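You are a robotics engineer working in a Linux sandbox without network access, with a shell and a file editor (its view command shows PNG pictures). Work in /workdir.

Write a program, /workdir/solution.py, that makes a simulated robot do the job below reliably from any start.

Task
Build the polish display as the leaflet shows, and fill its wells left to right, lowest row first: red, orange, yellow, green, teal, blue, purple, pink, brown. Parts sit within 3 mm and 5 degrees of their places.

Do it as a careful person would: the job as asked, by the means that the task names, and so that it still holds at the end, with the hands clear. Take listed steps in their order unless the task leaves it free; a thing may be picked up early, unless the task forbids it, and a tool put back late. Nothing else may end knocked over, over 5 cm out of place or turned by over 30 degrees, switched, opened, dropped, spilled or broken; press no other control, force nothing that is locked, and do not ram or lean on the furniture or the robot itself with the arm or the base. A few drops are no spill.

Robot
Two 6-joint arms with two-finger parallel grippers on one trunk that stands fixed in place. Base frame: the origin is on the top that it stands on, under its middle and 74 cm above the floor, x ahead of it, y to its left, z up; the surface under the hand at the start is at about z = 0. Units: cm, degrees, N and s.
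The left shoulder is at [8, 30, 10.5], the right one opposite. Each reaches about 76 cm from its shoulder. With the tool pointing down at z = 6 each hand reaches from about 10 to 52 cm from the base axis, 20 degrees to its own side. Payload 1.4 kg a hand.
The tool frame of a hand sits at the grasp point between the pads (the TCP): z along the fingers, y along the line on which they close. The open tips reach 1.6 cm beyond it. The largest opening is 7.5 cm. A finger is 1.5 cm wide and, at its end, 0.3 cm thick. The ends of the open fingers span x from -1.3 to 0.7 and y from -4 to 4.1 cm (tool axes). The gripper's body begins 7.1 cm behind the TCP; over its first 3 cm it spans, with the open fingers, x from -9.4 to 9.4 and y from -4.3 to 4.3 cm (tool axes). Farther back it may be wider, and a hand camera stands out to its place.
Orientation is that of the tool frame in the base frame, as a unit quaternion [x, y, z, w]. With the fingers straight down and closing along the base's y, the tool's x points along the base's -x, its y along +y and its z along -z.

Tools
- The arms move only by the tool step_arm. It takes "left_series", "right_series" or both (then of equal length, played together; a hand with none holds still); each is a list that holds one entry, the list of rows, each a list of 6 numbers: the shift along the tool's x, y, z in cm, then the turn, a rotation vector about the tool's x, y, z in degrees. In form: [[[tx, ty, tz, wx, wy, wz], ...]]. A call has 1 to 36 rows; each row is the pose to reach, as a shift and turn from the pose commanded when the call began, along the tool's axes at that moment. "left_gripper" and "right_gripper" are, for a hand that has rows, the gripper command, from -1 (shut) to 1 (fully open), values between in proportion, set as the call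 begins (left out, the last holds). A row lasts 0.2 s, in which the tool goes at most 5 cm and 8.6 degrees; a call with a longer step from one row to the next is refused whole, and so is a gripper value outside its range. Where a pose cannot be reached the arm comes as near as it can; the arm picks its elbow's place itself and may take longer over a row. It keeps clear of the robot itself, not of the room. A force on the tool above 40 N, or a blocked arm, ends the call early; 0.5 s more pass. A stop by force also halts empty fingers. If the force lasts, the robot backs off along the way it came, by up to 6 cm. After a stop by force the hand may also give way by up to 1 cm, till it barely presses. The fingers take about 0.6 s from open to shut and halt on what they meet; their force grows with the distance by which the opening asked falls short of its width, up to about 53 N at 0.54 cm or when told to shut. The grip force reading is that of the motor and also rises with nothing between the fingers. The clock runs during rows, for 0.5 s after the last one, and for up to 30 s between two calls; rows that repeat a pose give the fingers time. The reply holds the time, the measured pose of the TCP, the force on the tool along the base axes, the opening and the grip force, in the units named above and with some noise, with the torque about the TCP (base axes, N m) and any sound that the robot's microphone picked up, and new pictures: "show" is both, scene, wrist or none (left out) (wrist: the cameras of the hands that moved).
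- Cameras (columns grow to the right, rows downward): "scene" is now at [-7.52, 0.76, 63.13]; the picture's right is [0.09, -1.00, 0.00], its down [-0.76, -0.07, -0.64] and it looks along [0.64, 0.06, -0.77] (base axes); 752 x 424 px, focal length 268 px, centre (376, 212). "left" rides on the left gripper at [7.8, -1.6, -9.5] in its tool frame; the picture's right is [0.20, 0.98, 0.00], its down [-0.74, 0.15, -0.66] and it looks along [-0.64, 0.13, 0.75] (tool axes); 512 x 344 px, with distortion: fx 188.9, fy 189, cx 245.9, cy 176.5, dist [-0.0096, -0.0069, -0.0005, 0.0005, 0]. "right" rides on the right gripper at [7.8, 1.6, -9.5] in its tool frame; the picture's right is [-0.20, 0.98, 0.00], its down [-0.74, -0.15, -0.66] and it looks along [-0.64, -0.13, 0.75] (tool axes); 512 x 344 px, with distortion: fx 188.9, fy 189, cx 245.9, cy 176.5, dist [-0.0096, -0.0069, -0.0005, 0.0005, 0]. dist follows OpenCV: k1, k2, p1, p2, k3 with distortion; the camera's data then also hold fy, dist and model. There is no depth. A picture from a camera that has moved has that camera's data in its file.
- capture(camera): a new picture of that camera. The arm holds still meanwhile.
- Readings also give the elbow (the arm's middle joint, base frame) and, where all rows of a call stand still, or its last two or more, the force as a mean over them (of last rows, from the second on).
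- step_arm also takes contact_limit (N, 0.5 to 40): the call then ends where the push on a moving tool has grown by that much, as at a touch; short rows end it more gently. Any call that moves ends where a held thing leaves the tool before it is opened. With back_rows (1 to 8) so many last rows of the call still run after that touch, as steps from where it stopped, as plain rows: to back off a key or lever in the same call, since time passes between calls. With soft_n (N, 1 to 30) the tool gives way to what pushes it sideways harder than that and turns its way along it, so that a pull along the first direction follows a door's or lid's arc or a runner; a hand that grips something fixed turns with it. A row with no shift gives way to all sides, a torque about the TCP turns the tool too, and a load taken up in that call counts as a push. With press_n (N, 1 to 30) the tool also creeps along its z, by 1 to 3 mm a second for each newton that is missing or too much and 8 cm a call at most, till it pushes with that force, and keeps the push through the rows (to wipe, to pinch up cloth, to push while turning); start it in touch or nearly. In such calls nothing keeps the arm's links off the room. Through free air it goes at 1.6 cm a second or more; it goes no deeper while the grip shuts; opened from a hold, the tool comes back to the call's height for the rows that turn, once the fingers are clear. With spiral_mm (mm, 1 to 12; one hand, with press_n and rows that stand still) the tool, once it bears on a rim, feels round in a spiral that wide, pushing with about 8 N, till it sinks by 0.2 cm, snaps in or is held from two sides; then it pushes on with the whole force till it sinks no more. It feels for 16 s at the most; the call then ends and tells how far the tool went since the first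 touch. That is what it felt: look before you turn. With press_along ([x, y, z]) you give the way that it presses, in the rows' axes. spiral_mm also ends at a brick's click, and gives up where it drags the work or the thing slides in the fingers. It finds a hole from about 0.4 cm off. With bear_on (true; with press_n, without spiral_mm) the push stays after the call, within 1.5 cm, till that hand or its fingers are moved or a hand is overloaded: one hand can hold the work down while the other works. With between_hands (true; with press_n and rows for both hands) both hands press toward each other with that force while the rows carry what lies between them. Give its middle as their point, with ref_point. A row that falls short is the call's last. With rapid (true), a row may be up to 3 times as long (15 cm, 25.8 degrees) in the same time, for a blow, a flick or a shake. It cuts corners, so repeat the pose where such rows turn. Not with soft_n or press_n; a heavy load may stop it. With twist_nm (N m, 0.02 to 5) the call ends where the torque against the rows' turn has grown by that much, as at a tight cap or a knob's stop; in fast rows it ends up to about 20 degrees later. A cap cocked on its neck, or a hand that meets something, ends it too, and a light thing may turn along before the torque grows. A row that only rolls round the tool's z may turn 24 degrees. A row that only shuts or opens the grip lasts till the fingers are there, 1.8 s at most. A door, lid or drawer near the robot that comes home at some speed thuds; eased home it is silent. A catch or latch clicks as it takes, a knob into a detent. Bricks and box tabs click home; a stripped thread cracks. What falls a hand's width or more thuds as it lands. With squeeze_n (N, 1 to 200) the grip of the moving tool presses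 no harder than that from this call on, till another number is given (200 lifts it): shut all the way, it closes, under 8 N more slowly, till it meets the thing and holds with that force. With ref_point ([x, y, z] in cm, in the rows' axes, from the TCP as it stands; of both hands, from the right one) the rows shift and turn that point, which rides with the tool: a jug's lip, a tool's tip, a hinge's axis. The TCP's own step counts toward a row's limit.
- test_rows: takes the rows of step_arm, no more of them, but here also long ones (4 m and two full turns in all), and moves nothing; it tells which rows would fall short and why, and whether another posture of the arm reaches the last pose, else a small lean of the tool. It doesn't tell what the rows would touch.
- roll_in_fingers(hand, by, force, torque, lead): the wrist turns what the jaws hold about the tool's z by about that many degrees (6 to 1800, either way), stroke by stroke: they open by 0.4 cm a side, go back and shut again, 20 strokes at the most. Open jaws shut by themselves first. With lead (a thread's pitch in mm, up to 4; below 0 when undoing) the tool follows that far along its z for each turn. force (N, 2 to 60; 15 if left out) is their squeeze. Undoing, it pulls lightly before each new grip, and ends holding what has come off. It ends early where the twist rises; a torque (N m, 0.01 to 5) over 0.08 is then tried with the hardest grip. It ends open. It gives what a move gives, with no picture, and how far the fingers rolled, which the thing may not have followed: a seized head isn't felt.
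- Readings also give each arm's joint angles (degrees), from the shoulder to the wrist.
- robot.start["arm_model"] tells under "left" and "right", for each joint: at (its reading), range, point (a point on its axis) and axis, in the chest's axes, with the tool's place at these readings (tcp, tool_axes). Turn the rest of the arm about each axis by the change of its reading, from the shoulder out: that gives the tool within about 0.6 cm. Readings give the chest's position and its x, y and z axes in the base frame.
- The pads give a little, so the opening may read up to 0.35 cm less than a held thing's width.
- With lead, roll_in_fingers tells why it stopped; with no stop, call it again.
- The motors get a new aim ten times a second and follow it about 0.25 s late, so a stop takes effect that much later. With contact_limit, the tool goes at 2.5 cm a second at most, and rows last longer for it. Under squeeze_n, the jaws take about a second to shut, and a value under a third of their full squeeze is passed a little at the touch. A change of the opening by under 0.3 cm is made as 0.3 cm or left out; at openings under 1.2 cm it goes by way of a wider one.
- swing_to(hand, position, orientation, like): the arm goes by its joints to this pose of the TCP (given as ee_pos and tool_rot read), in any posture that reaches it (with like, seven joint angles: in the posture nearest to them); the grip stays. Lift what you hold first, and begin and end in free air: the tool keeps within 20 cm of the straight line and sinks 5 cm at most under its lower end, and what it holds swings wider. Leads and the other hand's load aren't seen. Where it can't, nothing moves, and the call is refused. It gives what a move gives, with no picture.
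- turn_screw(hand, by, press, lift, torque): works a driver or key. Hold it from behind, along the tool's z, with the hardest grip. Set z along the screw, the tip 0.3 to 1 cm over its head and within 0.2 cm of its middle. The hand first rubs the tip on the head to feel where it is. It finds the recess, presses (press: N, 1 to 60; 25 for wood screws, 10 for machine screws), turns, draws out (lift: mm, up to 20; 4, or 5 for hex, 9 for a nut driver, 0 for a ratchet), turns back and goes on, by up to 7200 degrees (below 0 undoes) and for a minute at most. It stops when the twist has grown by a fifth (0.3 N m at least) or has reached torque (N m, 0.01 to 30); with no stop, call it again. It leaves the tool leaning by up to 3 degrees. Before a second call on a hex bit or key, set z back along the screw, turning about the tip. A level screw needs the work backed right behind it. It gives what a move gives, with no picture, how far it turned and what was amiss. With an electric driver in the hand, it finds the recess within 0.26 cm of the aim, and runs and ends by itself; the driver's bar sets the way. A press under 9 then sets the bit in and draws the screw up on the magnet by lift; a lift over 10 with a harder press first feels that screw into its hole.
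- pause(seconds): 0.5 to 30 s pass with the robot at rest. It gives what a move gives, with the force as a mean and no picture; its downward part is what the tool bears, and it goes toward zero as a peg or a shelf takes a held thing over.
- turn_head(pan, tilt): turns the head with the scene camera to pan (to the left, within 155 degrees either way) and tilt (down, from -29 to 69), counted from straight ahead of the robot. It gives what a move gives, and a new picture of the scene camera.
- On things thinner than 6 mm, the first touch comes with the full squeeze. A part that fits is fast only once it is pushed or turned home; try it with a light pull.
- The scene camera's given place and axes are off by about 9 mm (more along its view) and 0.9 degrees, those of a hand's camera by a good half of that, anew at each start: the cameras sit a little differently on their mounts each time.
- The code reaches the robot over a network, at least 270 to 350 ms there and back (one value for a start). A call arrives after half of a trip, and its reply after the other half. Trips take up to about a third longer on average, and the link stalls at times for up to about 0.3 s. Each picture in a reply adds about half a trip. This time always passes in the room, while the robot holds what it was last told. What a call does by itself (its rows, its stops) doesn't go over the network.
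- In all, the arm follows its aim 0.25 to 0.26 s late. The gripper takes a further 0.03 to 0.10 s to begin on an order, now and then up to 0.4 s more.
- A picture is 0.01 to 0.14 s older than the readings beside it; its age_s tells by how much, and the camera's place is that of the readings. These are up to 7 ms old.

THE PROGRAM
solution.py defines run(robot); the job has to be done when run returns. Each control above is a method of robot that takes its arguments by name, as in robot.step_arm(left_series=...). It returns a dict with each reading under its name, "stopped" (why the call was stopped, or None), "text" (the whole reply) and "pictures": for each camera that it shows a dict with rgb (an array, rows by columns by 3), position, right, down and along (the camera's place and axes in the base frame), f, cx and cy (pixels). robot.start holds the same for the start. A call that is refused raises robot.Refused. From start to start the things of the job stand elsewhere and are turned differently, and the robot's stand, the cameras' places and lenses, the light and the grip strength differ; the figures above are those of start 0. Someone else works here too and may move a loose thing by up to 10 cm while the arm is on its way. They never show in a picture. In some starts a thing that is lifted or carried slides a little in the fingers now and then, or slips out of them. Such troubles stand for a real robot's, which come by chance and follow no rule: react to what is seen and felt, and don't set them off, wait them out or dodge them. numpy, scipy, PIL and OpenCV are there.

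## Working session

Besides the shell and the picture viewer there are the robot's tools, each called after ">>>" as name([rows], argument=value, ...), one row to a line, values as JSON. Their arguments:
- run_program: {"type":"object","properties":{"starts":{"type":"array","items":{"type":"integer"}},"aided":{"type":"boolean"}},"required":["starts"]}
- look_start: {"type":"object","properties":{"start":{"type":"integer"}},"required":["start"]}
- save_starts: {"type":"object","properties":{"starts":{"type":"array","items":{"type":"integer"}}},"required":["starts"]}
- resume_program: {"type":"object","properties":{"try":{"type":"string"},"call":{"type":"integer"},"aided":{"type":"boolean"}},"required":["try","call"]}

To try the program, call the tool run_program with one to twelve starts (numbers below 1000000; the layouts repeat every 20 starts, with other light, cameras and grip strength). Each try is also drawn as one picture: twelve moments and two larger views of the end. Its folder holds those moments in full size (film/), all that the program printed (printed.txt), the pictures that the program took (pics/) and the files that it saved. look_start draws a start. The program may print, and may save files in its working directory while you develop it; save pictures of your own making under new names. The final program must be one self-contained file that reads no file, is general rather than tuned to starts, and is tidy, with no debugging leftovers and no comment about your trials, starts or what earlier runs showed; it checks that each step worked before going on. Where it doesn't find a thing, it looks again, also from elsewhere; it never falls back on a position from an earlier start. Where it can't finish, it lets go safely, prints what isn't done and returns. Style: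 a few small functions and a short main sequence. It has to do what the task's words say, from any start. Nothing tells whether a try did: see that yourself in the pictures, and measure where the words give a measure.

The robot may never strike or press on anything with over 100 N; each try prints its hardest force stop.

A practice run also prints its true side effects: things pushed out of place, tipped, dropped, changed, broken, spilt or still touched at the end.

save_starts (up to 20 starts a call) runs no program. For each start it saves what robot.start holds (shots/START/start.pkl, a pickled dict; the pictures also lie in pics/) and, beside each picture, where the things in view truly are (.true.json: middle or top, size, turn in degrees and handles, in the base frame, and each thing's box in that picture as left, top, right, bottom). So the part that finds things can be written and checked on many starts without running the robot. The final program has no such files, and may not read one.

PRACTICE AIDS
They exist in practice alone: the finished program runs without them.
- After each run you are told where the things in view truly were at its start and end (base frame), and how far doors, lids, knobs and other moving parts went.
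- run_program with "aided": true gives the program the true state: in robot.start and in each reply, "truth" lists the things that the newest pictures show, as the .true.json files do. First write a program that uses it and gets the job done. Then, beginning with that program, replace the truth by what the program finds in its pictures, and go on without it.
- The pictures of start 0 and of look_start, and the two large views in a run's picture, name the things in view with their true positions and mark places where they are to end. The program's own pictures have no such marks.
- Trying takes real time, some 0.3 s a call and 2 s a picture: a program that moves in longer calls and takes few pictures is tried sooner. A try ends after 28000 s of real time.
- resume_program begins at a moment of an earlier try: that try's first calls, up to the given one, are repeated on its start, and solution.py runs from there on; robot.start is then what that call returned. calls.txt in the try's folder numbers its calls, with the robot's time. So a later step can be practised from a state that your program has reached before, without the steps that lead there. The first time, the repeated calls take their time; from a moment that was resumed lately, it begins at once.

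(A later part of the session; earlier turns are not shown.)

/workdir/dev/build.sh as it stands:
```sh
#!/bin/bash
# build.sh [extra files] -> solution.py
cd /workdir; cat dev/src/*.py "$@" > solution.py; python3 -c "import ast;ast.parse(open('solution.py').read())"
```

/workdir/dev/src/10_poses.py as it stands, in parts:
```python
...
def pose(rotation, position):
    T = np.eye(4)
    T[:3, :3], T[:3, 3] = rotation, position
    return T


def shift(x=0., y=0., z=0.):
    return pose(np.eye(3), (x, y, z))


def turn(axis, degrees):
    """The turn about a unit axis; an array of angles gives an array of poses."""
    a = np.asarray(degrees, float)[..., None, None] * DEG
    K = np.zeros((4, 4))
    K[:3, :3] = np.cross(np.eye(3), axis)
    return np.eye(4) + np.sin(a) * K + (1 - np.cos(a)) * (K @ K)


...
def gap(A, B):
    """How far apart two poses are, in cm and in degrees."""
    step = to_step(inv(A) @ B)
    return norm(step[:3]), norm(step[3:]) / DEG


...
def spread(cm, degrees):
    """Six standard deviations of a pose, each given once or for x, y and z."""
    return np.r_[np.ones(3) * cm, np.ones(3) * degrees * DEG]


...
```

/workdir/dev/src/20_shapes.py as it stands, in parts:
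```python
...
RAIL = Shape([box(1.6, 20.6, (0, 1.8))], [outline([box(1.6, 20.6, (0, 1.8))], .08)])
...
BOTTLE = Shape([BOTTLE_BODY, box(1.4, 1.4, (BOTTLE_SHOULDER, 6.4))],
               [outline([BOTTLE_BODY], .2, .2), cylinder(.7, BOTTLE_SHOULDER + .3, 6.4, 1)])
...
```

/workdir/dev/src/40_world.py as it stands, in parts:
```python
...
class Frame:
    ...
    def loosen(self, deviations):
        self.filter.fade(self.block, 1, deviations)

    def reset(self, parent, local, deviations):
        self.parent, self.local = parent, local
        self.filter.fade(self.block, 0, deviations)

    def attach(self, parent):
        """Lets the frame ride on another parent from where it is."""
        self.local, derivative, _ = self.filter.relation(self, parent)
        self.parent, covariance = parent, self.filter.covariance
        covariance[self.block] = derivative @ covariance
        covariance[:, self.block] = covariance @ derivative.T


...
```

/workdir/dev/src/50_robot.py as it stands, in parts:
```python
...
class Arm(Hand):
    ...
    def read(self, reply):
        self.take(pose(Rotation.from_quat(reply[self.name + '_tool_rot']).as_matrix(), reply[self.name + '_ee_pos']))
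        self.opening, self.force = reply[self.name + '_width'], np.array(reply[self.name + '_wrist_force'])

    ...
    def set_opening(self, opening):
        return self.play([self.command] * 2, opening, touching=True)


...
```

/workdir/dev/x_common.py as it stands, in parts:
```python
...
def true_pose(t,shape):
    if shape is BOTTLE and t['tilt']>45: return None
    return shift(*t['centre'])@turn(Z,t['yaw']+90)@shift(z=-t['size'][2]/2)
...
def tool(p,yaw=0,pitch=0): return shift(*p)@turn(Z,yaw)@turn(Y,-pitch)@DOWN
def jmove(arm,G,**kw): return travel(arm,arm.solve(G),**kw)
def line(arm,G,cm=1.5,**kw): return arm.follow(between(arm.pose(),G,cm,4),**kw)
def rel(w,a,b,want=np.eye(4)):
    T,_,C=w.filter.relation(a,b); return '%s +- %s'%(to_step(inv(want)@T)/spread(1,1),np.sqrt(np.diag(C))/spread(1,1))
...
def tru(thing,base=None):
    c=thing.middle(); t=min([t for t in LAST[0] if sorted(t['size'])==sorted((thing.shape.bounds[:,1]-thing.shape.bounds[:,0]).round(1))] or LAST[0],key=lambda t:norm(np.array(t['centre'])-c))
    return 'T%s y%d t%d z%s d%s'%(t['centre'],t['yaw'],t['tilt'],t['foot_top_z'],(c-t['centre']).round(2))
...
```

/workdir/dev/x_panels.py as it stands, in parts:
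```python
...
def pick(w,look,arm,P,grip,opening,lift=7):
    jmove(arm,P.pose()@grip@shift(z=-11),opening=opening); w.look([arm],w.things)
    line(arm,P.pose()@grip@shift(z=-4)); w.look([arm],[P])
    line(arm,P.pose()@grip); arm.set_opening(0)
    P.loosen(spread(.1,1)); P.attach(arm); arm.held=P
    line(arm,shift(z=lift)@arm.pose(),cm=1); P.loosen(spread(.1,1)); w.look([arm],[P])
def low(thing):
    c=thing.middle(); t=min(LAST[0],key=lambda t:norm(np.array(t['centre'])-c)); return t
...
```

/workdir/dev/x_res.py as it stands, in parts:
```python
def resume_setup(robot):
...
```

```bash
cd /workdir && cat dev/x_common.py dev/x_panels.py dev/x_res.py dev/x5.py; head -60 runs/014_start0/printed.txt
```

```text
# ---- dev only
import pickle, time
np.set_printoptions(precision=2,suppress=True,linewidth=170)
KIND={'marble display foot':('foot',FOOT,('white',)),'stepped side panel':('panel',PANEL,('black',)),'white display shelf':('shelf',SHELF,('white',)),'gold front rail':('rail',RAIL,('gold',))}
def true_pose(t,shape):
    if shape is BOTTLE and t['tilt']>45: return None
    return shift(*t['centre'])@turn(Z,t['yaw']+90)@shift(z=-t['size'][2]/2)
def truth_list(reply):
    T=reply['truth']
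    return T
def things_from_truth(w,items):
    out={}
    for t in items:
        if t['name'] in KIND: name,shape,tones=KIND[t['name']]
        elif 'bottle' in t['name']: name=t['name'].split()[1]; shape=BOTTLE; tones=(name,'gold')
        elif 'header' in t['name']: name,shape,tones='header',HEADER,('pink',)
        else: continue
        T=true_pose(t,shape)
        if T is None: continue
        th=Thing(name,shape,tones,w.ground,T,spread((.1,.1,.03),(.1,.1,.6))); w.things.append(th); out.setdefault(name,[]).append(th)
    return out
DBG=[0]
_fit=World.fit
def dbg_fit(self,picture,frame,edges,tones,least=.55):
    g0=inv(picture.camera.pose())@frame.pose()
    share=_fit(self,picture,frame,edges,tones,least)
    g1=inv(picture.camera.pose())@frame.pose()
    picture.__dict__.setdefault('marks',[]).append((getattr(frame,'name','?'),share,picture.project(apply(g0,edges[:,:3])),picture.project(apply(g1,edges[:,:3]))))
    return share
World.fit=dbg_fit
def dump(w,tag=''):
    for key,p in w.pictures.items():
        k=3; im=cv2.resize((255*(np.clip(p.rgb[...,::-1],0,255)/255.)**.7).astype(np.uint8),None,fx=k,fy=k,interpolation=cv2.INTER_CUBIC)
        for name,share,a,b in getattr(p,'marks',[]):
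            for px,col in ((b,(0,0,255) if share>.55 else (255,0,255)),):
                for q in px: cv2.circle(im,tuple(int(round(v*16)) for v in (q+.5)*k-.5),14,col,-1,cv2.LINE_AA,4)
        if key is not w.head: im=cv2.rotate(im,cv2.ROTATE_180)
        nm='%03d_%s_%s'%(DBG[0],getattr(key,'name','scene'),tag)
        cv2.putText(im,nm+' '+' '.join('%s %.2f'%m[:2] for m in getattr(p,'marks',[])),(5,25),0,.8,(0,160,0),2)
        cv2.imwrite('d'+nm+'.jpg',im)
    DBG[0]+=1
def tool(p,yaw=0,pitch=0): return shift(*p)@turn(Z,yaw)@turn(Y,-pitch)@DOWN
def jmove(arm,G,**kw): return travel(arm,arm.solve(G),**kw)
def line(arm,G,cm=1.5,**kw): return arm.follow(between(arm.pose(),G,cm,4),**kw)
def rel(w,a,b,want=np.eye(4)):
    T,_,C=w.filter.relation(a,b); return '%s +- %s'%(to_step(inv(want)@T)/spread(1,1),np.sqrt(np.diag(C))/spread(1,1))
def view(arm,target,cam,sp=1.5,zmin=6,ok=lambda G:True,rng=np.random.default_rng(0)):
    M=CAMERA_MOUNT[arm.side]; best=None; target=np.array(target,float)
    for i in range(1500):
        c=np.array(cam)+rng.normal(size=3)*sp; d=target-c; yaw=np.degrees(np.arctan2(d[1],d[0]))+rng.uniform(-35,35)
        G=turn(unit(np.r_[d[:2],0]),rng.uniform(-40,40))@tool((0,0,0),yaw,rng.uniform(-10,85)); G[:3,3]=c-G[:3,:3]@M[:3,3]
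        v=apply(inv(G@M),target); cost=norm(v[:2]/v[2]-[0,-.5])+.03*norm(c-cam)
        if G[2,3]>zmin and (best is None or cost<best[0]) and ok(G) and arm.joint_room(arm.solve(G))>3: best=cost,G
    return best[1]
FITS=[]
def dbg_fit2(self,picture,frame,edges,tones,least=.55):
    share=dbg_fit(self,picture,frame,edges,tones,least)
    if share>least and hasattr(frame,'shape'):
        T,_,C=self.filter.relation(frame,picture.camera); FITS.append((picture.data,frame.name,tones,T,C,edges))
    return share
World.fit=dbg_fit2
_pi=Picture.__init__
def _pinit(self,data,camera): _pi(self,data,camera); self.data=data
Picture.__init__=_pinit
def save_fits(): pickle.dump(FITS,open('fits.pkl','wb'))
def brief(r,arm): return 'stopped=%s F=%s w=%s %s'%(r['stopped'],arm.force,arm.opening,[l for l in r['text'].split('\n') if not l.startswith(('left_','right_','chest','head','clock','left joints','right joints'))])
def looker(w):
    def look(arms,things,tag=''):
        s=w.look(arms,things); dump(w,tag); print(DBG[0]-1,tag,' '.join('%s %.2f'%(t.name,v) for t,v in s.items()))
    return look

def keyed(seat,lead,keys):
    """keys: rows (n, dx,dy,dz,ax,ay[,yaw])"""
    K=np.array([list(k)+[0]*(7-len(k)) for k in keys],float); V=[K[0,1:]]
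    for a,b in zip(K,K[1:]): V+=list(np.linspace(a[1:],b[1:],int(b[0])+1)[1:])
    return [seat@shift(*v[:3])@about(lead,turn(Z,v[5])@turn(X,v[3])@turn(Y,v[4])) for v in V]
LAST=[None]
_take=World.take
def _take2(self,reply):
    if reply.get('truth'): LAST[0]=reply['truth']
    return _take(self,reply)
World.take=_take2
def tru(thing,base=None):
    c=thing.middle(); t=min([t for t in LAST[0] if sorted(t['size'])==sorted((thing.shape.bounds[:,1]-thing.shape.bounds[:,0]).round(1))] or LAST[0],key=lambda t:norm(np.array(t['centre'])-c))
    return 'T%s y%d t%d z%s d%s'%(t['centre'],t['yaw'],t['tilt'],t['foot_top_z'],(c-t['centre']).round(2))
def st(T): return str((to_step(T)/spread(1,1)).round(2))
def observer(w,arm,thing,T,others,point):
    """arm holds thing and will have it at T"""
    o=w.other(arm); q=arm.solve(T@inv(thing.local)); skip=[thing]+others
    v=find_view(o,[(thing.shape,T)]+[(t.shape,t.pose()) for t in others],point,np.vstack([w.solids(skip),arm.solids(q)]),grown(arm.solids(q),2))
    travel(o,v)
def setup(robot):
    w=World(robot); look=looker(w); th=things_from_truth(w,robot.start['truth']); [w.calibrate(a) for a in w.arms]; w.observe(w.things)
    w.furniture.append(planes(apply(shift(54,9,0)@turn(Y,37),corners(box((0,1),44,(0,30))))))
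    return w,th,look
def pick(w,look,arm,P,grip,opening,lift=7):
    jmove(arm,P.pose()@grip@shift(z=-11),opening=opening); w.look([arm],w.things)
    line(arm,P.pose()@grip@shift(z=-4)); w.look([arm],[P])
    line(arm,P.pose()@grip); arm.set_opening(0)
    P.loosen(spread(.1,1)); P.attach(arm); arm.held=P
    line(arm,shift(z=lift)@arm.pose(),cm=1); P.loosen(spread(.1,1)); w.look([arm],[P])
def low(thing):
    c=thing.middle(); t=min(LAST[0],key=lambda t:norm(np.array(t['centre'])-c)); return t
def do_panels(w,th,look,variants):
    L,R=w.arms; foot=th['foot'][0]; panels=sorted(th['panel'],key=lambda t:t.pose()[1,3]); F=foot.pose()
    for P,y in zip(panels,(SLOT_Y,-SLOT_Y)):
        grip=tool((2.7,0,7.5),0,35); pick(w,look,L,P,grip,3.)
        seat=shift(0,y,SLOT_FLOOR)
        def goal(T): return foot.pose()@T@inv(P.local)
        observer(w,L,P,F@shift(z=3)@seat,[foot],apply(F@seat,(4,0,1)))
        jmove(L,goal(shift(z=4)@seat))
        for trial,(s,al,be,dz,dy,ey) in enumerate(variants):
            P.loosen(spread(.15,(.5,2,.5))); w.look([L,R],[foot,P])
            path=keyed(seat,(9.2,-.4*s,0),[(0,-.5,.35*s+ey,2.7,al*s,be),(4,-.5,.35*s+ey,1.2-dz,al*s,be),(8,-.5,-dy*s+ey,1-dz,al*s,be),(5,-.5,ey,.2,0,be),(4,.6,ey,.2,0,be),(6,.5,ey,-.2,0,-.5),(3,0,ey,-.5,0,0)])
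            for i in range(2):
                line(L,goal(path[0])); w.look([L,R],[foot,P])
            d=P.middle()-low(P)['centre']; G=[goal(T) for T in path]; out=[]
            for a,b in ((1,5),(5,13),(13,18),(18,22),(22,31)):
                r=L.follow(G[a:b],touching=True,show='wrist'); out.append('%.1f'%low(P)['foot_top_z'][0])
            print(variants[trial],d.round(1),' '.join(out),'top',low(P)['foot_top_z'][1],'Fz',L.force[2])
            if trial<len(variants)-1: L.follow(between(G[-1],shift(z=3.5)@G[-1],.5))
        L.set_opening(3); P.attach(foot); P.reset(foot,seat,spread(.1,1)); L.held=None
        line(L,L.pose()@shift(z=-10)); look([L,R],[foot,P],'free'); print(rel(w,P,foot,seat),tru(P))
def resume_setup(robot):
    r=robot.step_arm(left_series=[[[0.]*6]],right_series=[[[0.]*6]],show='both'); robot.start.update(r) if 0 else None
    class Rb:
        def __getattr__(s,k): return getattr(robot,k)
    rb=Rb(); rb.start=r; w=World(rb); look=looker(w); th=things_from_truth(w,r['truth'])
    w.furniture.append(planes(apply(shift(54,9,0)@turn(Y,37),corners(box((0,1),44,(0,30))))))
    foot=th['foot'][0]
    for P in th['panel']:
        y=(inv(foot.pose())@P.pose())[1,3]
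        if abs(y)<10: P.reset(foot,shift(0,np.sign(y)*SLOT_Y,SLOT_FLOOR),spread((.03,.03,.02),(.3,.05,.15)))
    jmove(w.left,tool((30,28,24),-30,35),opening=7.5); jmove(w.right,tool((30,-24,24),30,35),opening=7.5)
    w.look(w.arms,[]); print([round(w.calibrate(a),2) for a in w.arms]); w.observe([foot]+w.things)
    return w,th,look
def sweep_keys(entry,tilt,inset,amp,dz=.3,sink=1.2):
    """tilt>0: rear low"""
    s=np.sign(tilt); x=-s*inset
    return [(0,x,0,entry+1.5,0,tilt),(4,x,0,entry-dz,0,tilt),(3,x,amp,entry-dz-.05,0,tilt),(6,x,-amp,entry-dz-.15,0,tilt),(5,x,amp*.7,entry-dz-.25,0,tilt),(2,x,0,entry-dz-.3,0,tilt),
            (4,s*.5,0,entry-dz-.4,0,tilt),(4,s*.4,0,entry-dz-.6,0,0),(3,0,0,-.3,0,0)]
def plate_keys(entry,tilt,inset,amp,dz=.3):
    return [(k[0],-k[1],*k[2:]) for k in sweep_keys(entry,tilt,inset,amp,dz)]
def run(robot):
    w,th,look=resume_setup(robot); L,R=w.arms; foot=th['foot'][0]; F=foot.pose(); panels=th['panel']
    S=max(th['shelf'],key=lambda t:t.pose()[1,3]); S.local=S.local if S.local[0,1]>0 else S.local@turn(Z,180)
    S.local=S.local@turn(Z,180) if S.local[0,1]>0 else S.local
    grip=tool((0,0,1.9),-90,15); print(st(S.pose()@grip@DOWN))
    pick(w,look,L,S,grip,5.8,9); print('in hand',rel(w,L,S,grip))
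    def goal(T): return foot.pose()@T@inv(S.local)
    for level in (3,2,1):
        _,_,h,x,_,top=STEPS[level]; seat=shift(x,0,SLOT_FLOOR+h)
        jmove(L,tool((32,24,26),-60,35))
        observer(w,L,S,F@shift(z=3)@seat,[foot]+panels,apply(F@seat,(0,0,1)))
        jmove(L,goal(shift(-1,0,4)@seat))
        for trial,(tilt,amp,ey) in enumerate([(-8,.8,0),(-8,.8,.15),(-8,.8,-.15),(-8,.4,0),(-12,1.2,.1),(-8,.8,0)]):
            S.loosen(spread(.15,(2,.5,.5))); w.look([L,R],[foot,S]+panels)
            path=[shift(y=ey)@T for T in keyed(seat,(-1,0,0),plate_keys(1.2,tilt,.5,amp))]
            for i in range(2):
                line(L,goal(path[0])); w.look([L,R],[foot,S]+panels)
            if trial==0: dump(w); print(rel(w,S,foot,path[0]))
            d=S.middle()-low(S)['centre']-(foot.middle()-low(foot)['centre']); G=[goal(T) for T in path]; out=[]
            for a,b in ((1,5),(5,8),(8,14),(14,21),(21,25),(25,32)):
                r=L.follow(G[a:b],touching=True,show='both'); t=low(S); out.append('%.1f/%d(%s)'%(t['centre'][2]-.8-seat[2,3],t['tilt'],','.join('%.1f'%(low(p)['centre'][1]-apply(F,(0,np.sign(p.local[1,3])*8.8,0))[1]) for p in panels)))
            print(level,tilt,amp,ey,d.round(1),' '.join(out),low(S)['foot_top_z'],'Fz',L.force[2])
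            if level>1 or trial<5: L.follow(between(G[-1],shift(z=3.5)@G[-1],.5))
    L.set_opening(5.8); S.reset(foot,seat,spread(.1,1)); L.held=None
    line(L,L.pose()@shift(z=-10)); look([L,R],[foot,S]+panels,'free'); print(rel(w,S,foot,seat),tru(S)); save_fits()
[np.float64(0.91), np.float64(0.97)]
[ 29.31  26.97   2.71  -0.52 -15.    -3.99]
in hand [ 0.14 -0.01 -0.13 -0.07  0.46  0.36] +- [0.19 0.17 0.16 1.44 1.45 1.46]
[-0.03 -0.02  0.12  0.08 -0.03 -0.11] +- [0.22 0.24 0.22 2.46 1.52 1.52]
3 -8 0.8 0 [ 0.3  3.5 -1.2] 2.4/82(0.0,0.0) 2.3/82(0.3,0.0) 2.3/82(-0.2,0.0) 2.3/82(0.3,0.0) 2.3/83(0.0,0.0) 2.0/90(-0.2,0.0) [11.2, 16.8] Fz 7.8
3 -8 0.8 0.15 [ 0.2  3.5 -1.4] 2.4/82(0.0,0.0) 2.3/82(0.0,0.0) 2.3/82(0.0,0.0) 2.2/82(0.0,0.0) 2.2/82(-0.1,0.0) 1.9/89(-0.5,0.0) [10.9, 16.9] Fz 7.1
3 -8 0.8 -0.15 [ 0.2  3.5 -1.4] 2.6/82(0.0,0.0) 2.3/82(0.0,0.0) 2.5/82(0.0,0.0) 2.2/82(0.0,0.0) 2.3/82(0.0,0.0) 1.9/89(-0.4,0.0) [11.0, 16.9] Fz 7.3
3 -8 0.4 0 [ 0.2  3.5 -1.5] 2.5/82(0.0,0.0) 2.4/82(0.0,0.0) 2.4/82(0.0,0.0) 2.3/82(0.0,0.0) 2.3/82(0.0,0.0) 1.9/89(-0.5,0.0) [11.0, 16.9] Fz 7.8
3 -12 1.2 0.1 [ 0.3  3.5 -1.5] 2.5/78(0.0,0.0) 2.4/78(0.0,0.0) 2.5/78(0.0,0.0) 2.3/78(0.0,0.0) 2.3/78(0.0,0.0) 1.9/89(-0.4,0.0) [11.0, 16.9] Fz 8.2
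3 -8 0.8 0 [ 0.2  3.4 -1.5] 2.5/82(0.0,0.0) 2.5/82(0.0,0.0) 2.5/82(0.0,0.0) 2.3/82(0.0,0.0) 2.3/82(0.0,0.0) 1.9/89(-0.4,0.0) [11.0, 16.9] Fz 7.6
[ 0.03  0.03  0.02 -0.07  0.05 -0.29] +- [0.43 0.43 0.43 5.48 1.95 1.95]
2 -8 0.8 0 [ 0.2  3.4 -1.5] 2.6/82(0.0,0.0) 2.5/82(0.0,0.0) 2.4/82(0.0,0.0) 2.3/82(0.0,0.0) 2.2/82(0.0,0.0) 1.9/89(-0.5,0.0) [7.4, 13.4] Fz 7.2
2 -8 0.8 0.15 [ 0.2  3.4 -1.5] 2.7/82(0.0,0.0) 2.5/82(0.0,0.0) 2.5/82(0.0,0.0) 2.4/82(0.0,0.0) 2.2/82(0.0,0.0) 1.9/89(-0.4,0.0) [7.3, 13.4] Fz 6.3
2 -8 0.8 -0.15 [ 0.3  3.5 -1.5] 2.7/82(0.0,0.0) 2.5/82(0.0,0.0) 2.6/82(0.0,0.0) 2.3/82(0.0,0.0) 2.3/81(0.0,0.0) 1.9/89(-0.4,0.0) [7.3, 13.4] Fz 5.6
2 -8 0.4 0 [ 0.3  3.4 -1.5] 2.7/82(0.0,0.0) 2.6/82(0.0,0.0) 2.5/82(0.0,0.0) 2.4/82(0.0,0.0) 2.3/82(0.0,0.0) 1.9/89(-0.4,0.0) [7.3, 13.4] Fz 7.1
2 -12 1.2 0.1 [ 0.4  3.4 -1.5] 2.7/78(0.0,0.0) 2.5/78(0.0,0.0) 2.6/78(0.0,0.0) 2.4/78(0.0,0.0) 2.4/77(0.0,0.0) 1.9/89(-0.4,0.0) [7.3, 13.4] Fz 7.1
2 -8 0.8 0 [ 0.3  3.5 -1.5] 2.7/82(0.0,0.0) 2.5/82(0.0,0.0) 2.5/82(0.0,0.0) 2.3/82(0.0,0.0) 2.3/81(0.0,0.0) 1.9/89(-0.4,0.0) [7.3, 13.4] Fz 6.5
[-0.04  0.04 -0.05  0.06  0.29  0.11] +- [0.56 0.57 0.56 7.35 2.3  2.3 ]
1 -8 0.8 0 [ 0.3  3.3 -1.6] 2.7/82(0.0,0.0) 2.5/82(0.0,0.0) 2.5/82(0.0,0.0) 2.3/82(0.0,0.0) 2.2/82(0.0,0.0) 1.8/89(-0.4,0.0) [3.7, 10.0] Fz 5.8
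1 -8 0.8 0.15 [ 0.3  3.4 -1.6] 2.7/82(0.0,0.0) 2.7/81(0.0,0.0) 2.6/82(0.0,0.0) 2.4/82(0.0,0.0) 2.3/81(0.0,0.0) 1.8/89(-0.4,0.0) [3.6, 10.0] Fz 6.1
1 -8 0.8 -0.15 [ 0.2  3.4 -1.7] 2.8/82(0.0,0.0) 2.6/82(0.0,0.0) 2.5/82(0.0,0.0) 2.4/81(0.0,0.0) 2.4/81(0.0,0.0) 1.8/89(-0.3,0.0) [3.6, 10.0] Fz 3.0
1 -8 0.4 0 [ 0.3  3.3 -1.7] 2.8/82(0.0,0.0) 2.6/82(0.0,0.0) 2.6/82(0.0,0.0) 2.5/82(0.0,0.0) 2.4/81(0.0,0.0) 1.8/89(-0.4,0.0) [3.6, 10.0] Fz 5.9
1 -12 1.2 0.1 [ 0.4  3.3 -1.6] 2.9/78(0.0,0.0) 2.7/77(0.0,0.0) 2.6/78(0.0,0.0) 2.4/78(0.0,0.0) 2.4/77(0.0,0.0) 1.8/89(-0.4,0.0) [3.5, 10.0] Fz 6.6
1 -8 0.8 0 [ 0.3  3.3 -1.6] 2.8/82(0.0,0.0) 2.6/82(0.0,0.0) 2.6/82(0.0,0.0) 2.4/81(0.0,0.0) 2.4/81(0.0,0.0) 1.8/89(-0.4,0.0) [3.6, 10.0] Fz 6.3
3 free foot 0.83 shelf 0.13 panel 0.88 panel 0.96
[ 0. -0. -0.  0. -0. -0.] +- [0.1 0.1 0.1 1.  1.  1. ] T[29.7, 5.8, 6.1] y-90 t90 z[1.8, 10.5] d[-0.3   3.24 -1.07]
```

```bash
cd /workdir && ls runs/014_start0 | head -30; cat dev/sh.py; tail -5 runs/014_start0/calls.txt
```

```text
calls.txt
d000_left_.jpg
d000_right_.jpg
d001_left_.jpg
d001_right_.jpg
d002_left_.jpg
d002_right_.jpg
d003_left_free.jpg
d003_right_free.jpg
film
film.png
fits.pkl
pics
printed.txt
solution.py
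import sys,cv2,numpy as np,glob
# sh.py rundir cols scale prefix[:x0,y0,x1,y1] ...
run,cols,scale=glob.glob('/workdir/runs/'+sys.argv[1]+'*')[0],int(sys.argv[2]),float(sys.argv[3]); ims=[]
for a in sys.argv[4:]:
    pat,*crop=a.split(':')
    for f in sorted(glob.glob(run+'/'+pat+'*')):
        im=cv2.imread(f)
        if crop: x0,y0,x1,y1=map(int,crop[0].split(',')); im=im[y0:y1,x0:x1]
        ims.append(cv2.resize(im,None,fx=scale,fy=scale,interpolation=cv2.INTER_AREA if scale<1 else cv2.INTER_CUBIC))
h=max(i.shape[0] for i in ims); w=max(i.shape[1] for i in ims)
ims=[cv2.copyMakeBorder(i,0,h-i.shape[0],0,w-i.shape[1],0) for i in ims]
while len(ims)%cols: ims.append(ims[0]*0)
cv2.imwrite('/workdir/pics/a.png',np.vstack([np.hstack(ims[i:i+cols]) for i in range(0,len(ims),cols)]))
465 934.7 s step_arm
466 937.4 s step_arm
467 939.2 s step_arm
468 941.5 s step_arm
469 942.7 s step_arm
```

View /workdir/runs/014_start0/film.png

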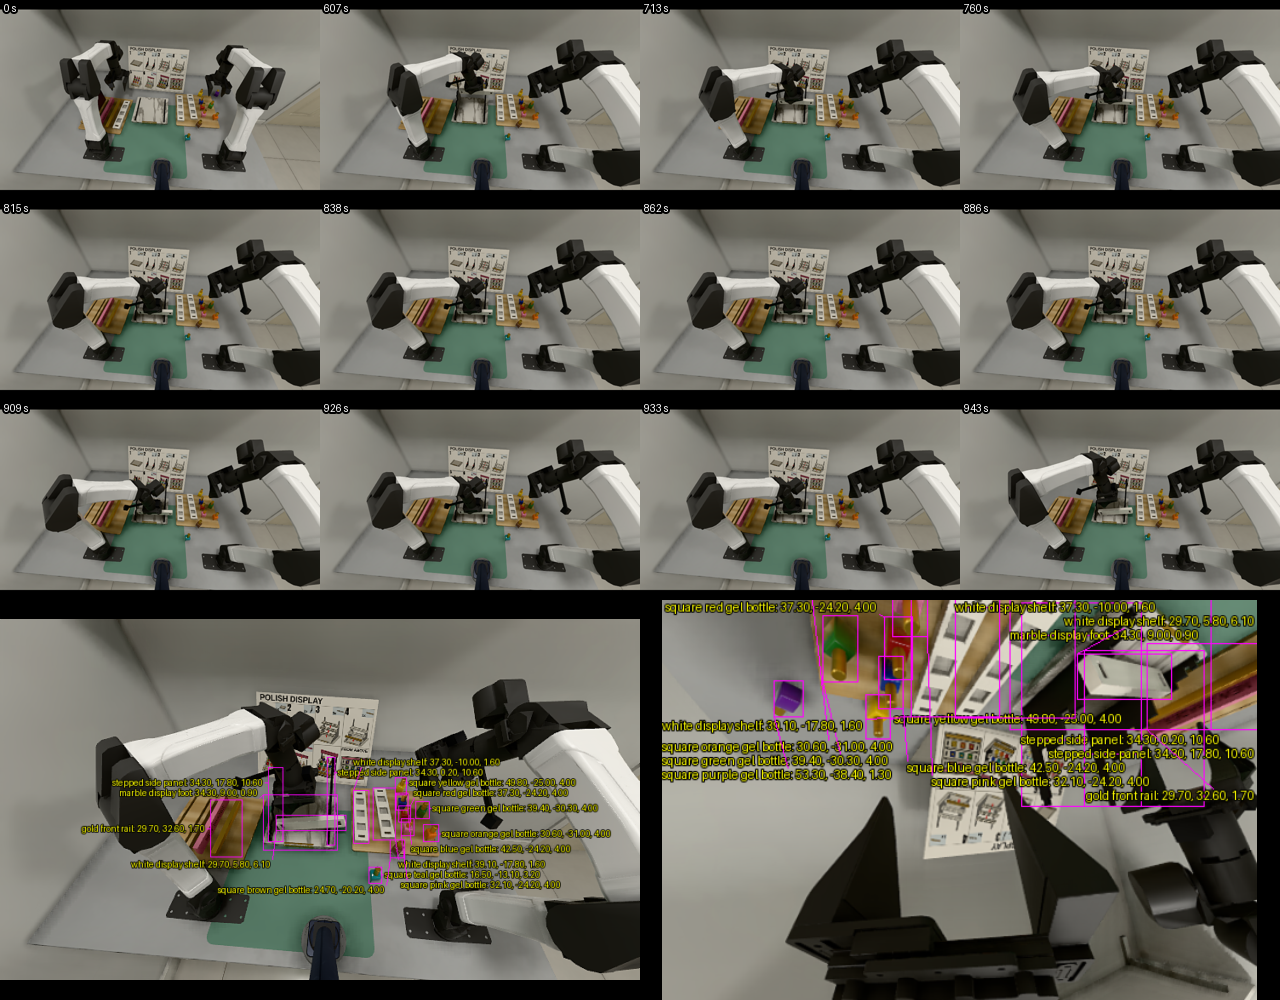

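```bash
cd /workdir && ls runs/014_start0/pics | head -24; sed -n 225,245p runs/014_start0/calls.txt
```

```text
269_left.json
269_left.png
269_right.json
269_right.png
271_left.json
271_left.png
271_right.json
271_right.png
271_scene.json
271_scene.png
274_left.json
274_left.png
274_right.json
274_right.png
276_left.json
276_left.png
278_left.json
278_left.png
283_left.json
283_left.png
289_left.json
289_left.png
289_right.json
289_right.png
225 449.2 s step_arm
226 451.7 s step_arm
227 452.9 s step_arm
228 454.2 s step_arm
229 460.1 s step_arm
230 463.7 s step_arm
231 465.0 s step_arm
232 468.2 s step_arm
233 469.6 s step_arm
234 471.7 s step_arm
235 472.9 s step_arm
236 474.6 s step_arm
237 476.2 s step_arm
238 478.8 s step_arm
239 480.0 s step_arm
240 482.9 s step_arm
241 485.7 s step_arm
242 487.0 s step_arm
243 491.7 s step_arm
244 496.9 s step_arm
245 498.2 s step_arm
```

```bash
cd /workdir && python3 dev/sh.py 014 3 0.8 pics/274_left.png pics/276_left.png pics/278_left.png pics/283_left.png pics/289_left.png pics/289_right.png
```

```text
(no output)
```

View /workdir/pics/a.png

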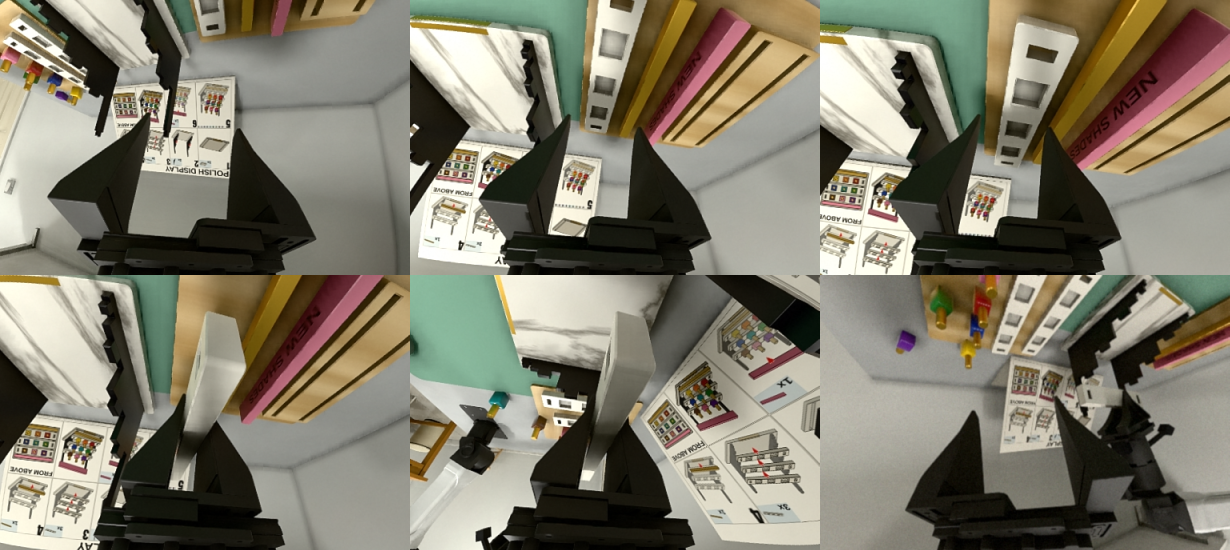

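```bash
cd /workdir && cat > dev/x6.py <<'EOF'
def run(robot):
    w,th,look=resume_setup(robot); L,R=w.arms; foot=th['foot'][0]; F=foot.pose(); panels=th['panel']
    S=max(th['shelf'],key=lambda t:t.pose()[1,3])
    S.local=S.local@turn(Z,180) if S.local[0,1]>0 else S.local
    grip=tool((0,0,1.9),-90,15)
    jmove(L,S.pose()@grip@shift(z=-11),opening=5.8); w.look([L],w.things)
    line(L,S.pose()@grip@shift(z=-4)); look([L],[S]); print(tru(S))
    line(L,S.pose()@grip); look([L],[S],'at'); print(tru(S),rel(w,L,S,grip),L.force)
    for o in (5,4.5,4.2,3.9,3.5,0):
        L.set_opening(o); look([L],[],'o%s'%o); print(o,L.opening,tru(S),L.force)
    for i in range(3):
        line(L,shift(z=1)@L.pose(),cm=1); look([L],[],'lift'); print(L.opening,tru(S),L.force)
EOF
dev/build.sh dev/x_common.py dev/x_panels.py dev/x_res.py dev/x6.py
```

```text
(no output)
```

>>> resume_program(try="013_start0", call=227, aided=true)

```text
start 0: the program ran to its end; ended at 501 s after 28 calls; force stops 1, the hardest at 44 N; side effects: riser shelf0 is still touched; picture: runs/015_start0/film.png
truly, at the start (base frame, cm): marble display foot middle [34.3, 9.0, 0.9], turned -90.0 degrees; stepped side panel middle [30.6, 47.5, 11.0], turned -94.0 degrees; stepped side panel middle [30.3, 42.1, 11.0], turned -94.0 degrees; white display shelf middle [29.3, 27.0, 1.6], turned -4.0 degrees; square red gel bottle middle [37.3, -24.2, 4.0], turned -90.0 degrees; square orange gel bottle middle [30.6, -31.0, 4.0], turned -173.0 degrees; square yellow gel bottle middle [49.8, -25.0, 4.0], turned 151.0 degrees; white display shelf middle [37.3, -10.0, 1.6], turned 0.0 degrees; square green gel bottle middle [39.4, -30.3, 4.0], turned -123.0 degrees; square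 teal gel bottle middle [16.5, -13.1, 3.2], turned -173.0 degrees; square blue gel bottle middle [42.5, -24.2, 4.0], turned -90.0 degrees; white display shelf middle [39.1, -17.8, 1.6], turned 2.0 degrees; square purple gel bottle middle [53.3, -38.4, 1.3], turned -118.0 degrees; square pink gel bottle middle [32.1, -24.2, 4.0], turned -90.0 degrees; square brown gel bottle middle [24.7, -20.2, 4.0], turned 47.0 degrees; gold front rail middle [29.7, 32.5, 1.7], turned -4.0 degrees
truly, at the end (base frame, cm): marble display foot middle [34.3, 9.0, 0.9], turned -90.0 degrees; stepped side panel middle [34.3, 0.2, 10.6], turned -90.0 degrees; stepped side panel middle [34.3, 17.8, 10.6], turned -90.0 degrees; white display shelf middle [32.4, 26.7, 5.9], turned -5.0 degrees; square red gel bottle middle [37.3, -24.2, 4.0], turned -90.0 degrees; square orange gel bottle middle [30.6, -31.0, 4.0], turned -173.0 degrees; square yellow gel bottle middle [49.8, -25.0, 4.0], turned 151.0 degrees; white display shelf middle [37.3, -10.0, 1.6], turned 0.0 degrees; square green gel bottle middle [39.4, -30.3, 4.0], turned -123.0 degrees; square teal gel bottle middle [16.5, -13.1, 3.2], turned -173.0 degrees; square blue gel bottle middle [42.5, -24.2, 4.0], turned -90.0 degrees; white display shelf middle [39.1, -17.8, 1.6], turned 2.0 degrees; square purple gel bottle middle [53.3, -38.4, 1.3], turned -118.0 degrees; square pink gel bottle middle [32.1, -24.2, 4.0], turned -90.0 degrees; square brown gel bottle middle [24.7, -20.2, 4.0], turned 47.0 degrees; gold front rail middle [29.7, 32.5, 1.7], turned -4.0 degrees
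[np.float64(0.98), np.float64(0.97)]
0  shelf 0.06
T[32.2, 27.6, 1.6] y-4 t0 z[0.8, 2.4] d[-2.91 -0.65  0.02]
1 at shelf 0.08
T[32.4, 29.3, 2.9] y0 t90 z[0.8, 5.0] d[-3.11 -2.35 -1.28] [ 0.39  0.31 -1.44 -1.16  0.96  0.32] +- [0.12 0.07 0.07 0.27 0.3  0.35] [ 0.4 -0.3  0.5]
2 o5 
5 5.0 T[32.4, 29.0, 2.9] y1 t88 z[0.8, 5.1] d[-3.11 -2.05 -1.28] [-1.4  0.3  0. ]
3 o4.5 
4.5 4.51 T[32.4, 28.7, 2.9] y2 t90 z[0.8, 5.0] d[-3.11 -1.75 -1.28] [-0.9  0.8 -0.1]
4 o4.2 
4.2 4.21 T[32.4, 28.6, 2.9] y2 t88 z[0.8, 5.1] d[-3.11 -1.65 -1.28] [1.6 0.4 0.8]
5 o3.9 
3.9 3.9 T[32.4, 28.5, 2.9] y3 t88 z[0.8, 5.1] d[-3.11 -1.55 -1.28] [1.2 0.2 0.4]
6 o3.5 
3.5 3.52 T[32.4, 28.3, 3.0] y3 t86 z[0.8, 5.1] d[-3.11 -1.35 -1.38] [0.3 1.2 0.5]
7 o0 
0 1.57 T[32.4, 26.9, 3.0] y-5 t89 z[0.8, 5.1] d[-3.11  0.05 -1.38] [ 1.9 -1.1 -0.3]
8 lift 
1.57 T[32.4, 26.7, 3.8] y-5 t90 z[1.7, 5.9] d[-3.11  0.25 -2.18] [ 0.6 -0.1 -2.2]
9 lift 
1.57 T[32.3, 26.7, 4.8] y-5 t90 z[2.7, 7.0] d[-3.01  0.25 -3.18] [ 0.3 -0.9 -1.8]
10 lift 
1.57 T[32.4, 26.7, 5.9] y-5 t90 z[3.8, 8.0] d[-3.11  0.25 -4.28] [ 0.1 -0.9 -2.8]
```

```bash
cd /workdir
python3 - <<'EOF'
import re
s=open('/workdir/dev/x_panels.py').read()
a=s.index('def pick'); b=s.index('def low')
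s=s[:a]+'''def pick(w,look,arm,P,grip,opening,lift=7,squeeze=None):
    jmove(arm,P.pose()@grip@shift(z=-11),opening=opening); w.look([arm],w.things)
    while True:
        line(arm,P.pose()@grip@shift(z=-4)); s=w.look([arm],[P]); print('pre',s.get(P))
        if P.shape is BOTTLE or P.shape is RAIL or s.get(P,0)>.5: break
        t=low(P); T=true_pose(t,P.shape); T=min((T,T@turn(Z,180)),key=lambda U:gap(U,P.pose())[1]); P.reset(w.ground,T,spread((.1,.1,.03),(.1,.1,.6)))
        if gap(T@grip@shift(z=-4),arm.pose())[0]<.3: break
    line(arm,P.pose()@grip); arm.set_opening(0)
    P.loosen(spread(.1,1)); P.attach(arm); arm.held=P
    line(arm,shift(z=lift)@arm.pose(),cm=1); P.loosen(spread(.1,1)); w.look([arm],[P])
'''+s[b:]
open('/workdir/dev/x_panels.py','w').write(s)
EOF
dev/build.sh dev/x_common.py dev/x_panels.py dev/x_res.py dev/x5.py
```

```text
(no output)
```

>>> resume_program(try="013_start0", call=227, aided=true)

```text
start 0: the program ran to its end; ended at 938 s after 244 calls; force stops 0; side effects: none; picture: runs/016_start0/film.png
truly, at the start (base frame, cm): marble display foot middle [34.3, 9.0, 0.9], turned -90.0 degrees; stepped side panel middle [30.6, 47.5, 11.0], turned -94.0 degrees; stepped side panel middle [30.3, 42.1, 11.0], turned -94.0 degrees; white display shelf middle [29.3, 27.0, 1.6], turned -4.0 degrees; square red gel bottle middle [37.3, -24.2, 4.0], turned -90.0 degrees; square orange gel bottle middle [30.6, -31.0, 4.0], turned -173.0 degrees; square yellow gel bottle middle [49.8, -25.0, 4.0], turned 151.0 degrees; white display shelf middle [37.3, -10.0, 1.6], turned 0.0 degrees; square green gel bottle middle [39.4, -30.3, 4.0], turned -123.0 degrees; square teal gel bottle middle [16.5, -13.1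, 3.2], turned -173.0 degrees; square blue gel bottle middle [42.5, -24.2, 4.0], turned -90.0 degrees; white display shelf middle [39.1, -17.8, 1.6], turned 2.0 degrees; square purple gel bottle middle [53.3, -38.4, 1.3], turned -118.0 degrees; square pink gel bottle middle [32.1, -24.2, 4.0], turned -90.0 degrees; square brown gel bottle middle [24.7, -20.2, 4.0], turned 47.0 degrees; gold front rail middle [29.7, 32.5, 1.7], turned -4.0 degrees
truly, at the end (base frame, cm): marble display foot middle [34.3, 9.0, 0.9], turned -90.0 degrees; stepped side panel middle [34.3, 0.2, 10.6], turned -90.0 degrees; stepped side panel middle [34.3, 17.8, 10.6], turned -90.0 degrees; white display shelf middle [29.4, 9.0, 4.8], turned -90.0 degrees; square red gel bottle middle [37.3, -24.2, 4.0], turned -90.0 degrees; square orange gel bottle middle [30.6, -31.0, 4.0], turned -173.0 degrees; square yellow gel bottle middle [49.8, -25.0, 4.0], turned 151.0 degrees; white display shelf middle [37.3, -10.0, 1.6], turned 0.0 degrees; square green gel bottle middle [39.4, -30.3, 4.0], turned -123.0 degrees; square teal gel bottle middle [16.5, -13.1, 3.2], turned -173.0 degrees; square blue gel bottle middle [42.5, -24.2, 4.0], turned -90.0 degrees; white display shelf middle [39.1, -17.8, 1.6], turned 2.0 degrees; square purple gel bottle middle [53.3, -38.4, 1.3], turned -118.0 degrees; square pink gel bottle middle [32.1, -24.2, 4.0], turned -90.0 degrees; square brown gel bottle middle [24.7, -20.2, 4.0], turned 47.0 degrees; gold front rail middle [29.7, 32.5, 1.7], turned -4.0 degrees
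6/7(-0.2,-0.2) -0.1/1(-0.1,-0.1) [11.0, 12.8] Fz 3.4
3 -8 0.4 0 [ 0.  -0.1 -0. ] 1.1/8(0.0,0.0) 1.0/8(0.2,0.0) 0.9/8(-0.2,-0.1) 0.9/8(0.0,0.0) 0.7/7(0.0,0.0) -0.1/0(-0.1,0.0) [11.0, 12.7] Fz 3.6
3 -12 1.2 0.1 [-0. -0. -0.] 1.0/12(0.1,0.0) 1.1/12(0.4,0.0) 1.1/12(-0.5,0.0) 0.9/12(0.1,0.1) 0.7/11(0.0,0.0) -0.2/0(-0.1,0.0) [11.0, 12.7] Fz 3.3
3 -8 0.8 0 [ 0. -0.  0.] 1.0/8(0.0,0.0) 1.0/8(0.4,0.0) 1.0/8(-0.4,0.0) 0.9/8(0.0,0.0) 0.7/7(-0.1,0.0) -0.1/1(-0.1,0.0) [11.0, 12.8] Fz 2.1
[ 0.01  0.05  0.04  0.2  -0.04 -0.17] +- [0.02 0.02 0.02 0.12 0.27 0.11]
2 -8 0.8 0 [ 0.  -0.   0.1] 1.2/7(0.0,0.0) 1.0/7(0.4,0.0) 1.0/7(-0.4,0.0) 0.9/7(0.0,0.0) 0.7/7(-0.1,-0.1) -0.1/1(-0.1,-0.1) [7.5, 9.2] Fz 2.7
2 -8 0.8 0.15 [ 0. -0.  0.] 1.2/7(0.0,0.0) 1.0/7(0.4,0.1) 1.0/7(-0.4,0.0) 0.9/7(0.2,0.1) 0.6/7(0.0,0.0) -0.2/1(-0.1,0.0) [7.5, 9.2] Fz 3.1
2 -8 0.8 -0.15 [0. 0. 0.] 1.2/7(0.0,0.0) 1.0/7(0.4,0.0) 1.1/7(-0.5,0.0) 0.9/7(-0.2,-0.1) 0.6/6(-0.3,-0.3) -0.1/1(-0.3,-0.3) [7.5, 9.2] Fz 3.0
2 -8 0.4 0 [ 0.1 -0.   0. ] 1.1/7(0.0,0.0) 1.0/7(0.3,0.0) 0.9/7(-0.2,0.0) 0.9/7(0.0,0.4) 0.7/6(0.0,0.0) -0.1/1(-0.1,-0.1) [7.5, 9.2] Fz 3.9
2 -12 1.2 0.1 [0.1 0.  0. ] 1.2/11(0.0,0.0) 1.1/11(0.2,0.0) 1.1/11(-0.5,0.0) 0.8/11(0.1,0.1) 0.7/11(0.0,0.0) -0.1/1(-0.1,0.0) [7.5, 9.2] Fz 2.4
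2 -8 0.8 0 [0.1 0.1 0. ] 1.1/7(0.0,0.0) 1.0/7(0.4,0.0) 1.0/7(-0.5,0.1) 0.9/7(-0.1,0.0) 0.7/7(0.0,0.0) -0.1/1(-0.1,-0.1) [7.5, 9.2] Fz 2.0
[ 0.01 -0.06  0.06  0.04  0.06  0.02] +- [0.02 0.02 0.02 0.11 0.27 0.1 ]
1 -8 0.8 0 [ 0.1 -0.1  0. ] 1.2/7(0.0,0.0) 1.0/7(0.4,0.0) 1.0/7(-0.4,0.0) 0.9/7(0.0,0.0) 0.6/7(0.0,0.0) -0.1/1(0.0,0.0) [4.0, 5.7] Fz 2.1
1 -8 0.8 0.15 [ 0.1 -0.1  0. ] 1.2/7(0.0,0.0) 1.0/7(0.1,0.0) 1.0/7(-0.4,0.0) 0.9/8(0.4,0.3) 0.6/7(0.3,0.3) -0.2/0(0.0,0.0) [4.0, 5.6] Fz 0.9
1 -8 0.8 -0.15 [ 0.1 -0.1  0. ] 1.2/7(0.0,0.0) 1.0/7(0.3,0.0) 1.1/7(-0.4,0.0) 0.9/7(-0.2,0.0) 0.6/7(0.0,0.0) -0.1/1(-0.1,-0.1) [4.0, 5.8] Fz 2.2
1 -8 0.4 0 [ 0.1 -0.1 -0. ] 1.1/7(0.0,0.0) 0.9/7(0.4,0.2) 0.9/7(-0.4,0.0) 0.8/8(0.0,0.0) 0.6/7(0.0,0.0) -0.2/0(-0.1,0.0) [4.0, 5.7] Fz 2.0
1 -12 1.2 0.1 [ 0.1 -0.1  0. ] 1.1/11(0.0,0.0) 1.0/11(0.3,0.0) 1.1/11(-0.4,0.0) 0.9/11(0.2,0.2) 0.7/11(0.1,0.1) -0.2/0(0.2,0.2) [4.0, 5.6] Fz 2.5
1 -8 0.8 0 [ 0.1 -0.1  0. ] 1.2/7(0.0,0.0) 1.0/7(0.3,0.0) 1.1/8(-0.4,0.0) 0.9/7(0.0,0.0) 0.7/7(0.0,0.0) -0.1/0(0.0,0.0) [4.0, 5.7] Fz 0.6
3 free foot 0.85 shelf 0.95 panel 0.91 panel 0.96
[ 0.04 -0.1  -0.19 -0.15 -0.43 -0.02] +- [0.03 0.03 0.04 0.24 0.52 0.21] T[29.4, 9.0, 4.8] y-90 t0 z[4.0, 5.6] d[ 0.02 -0.09  0.02]
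```

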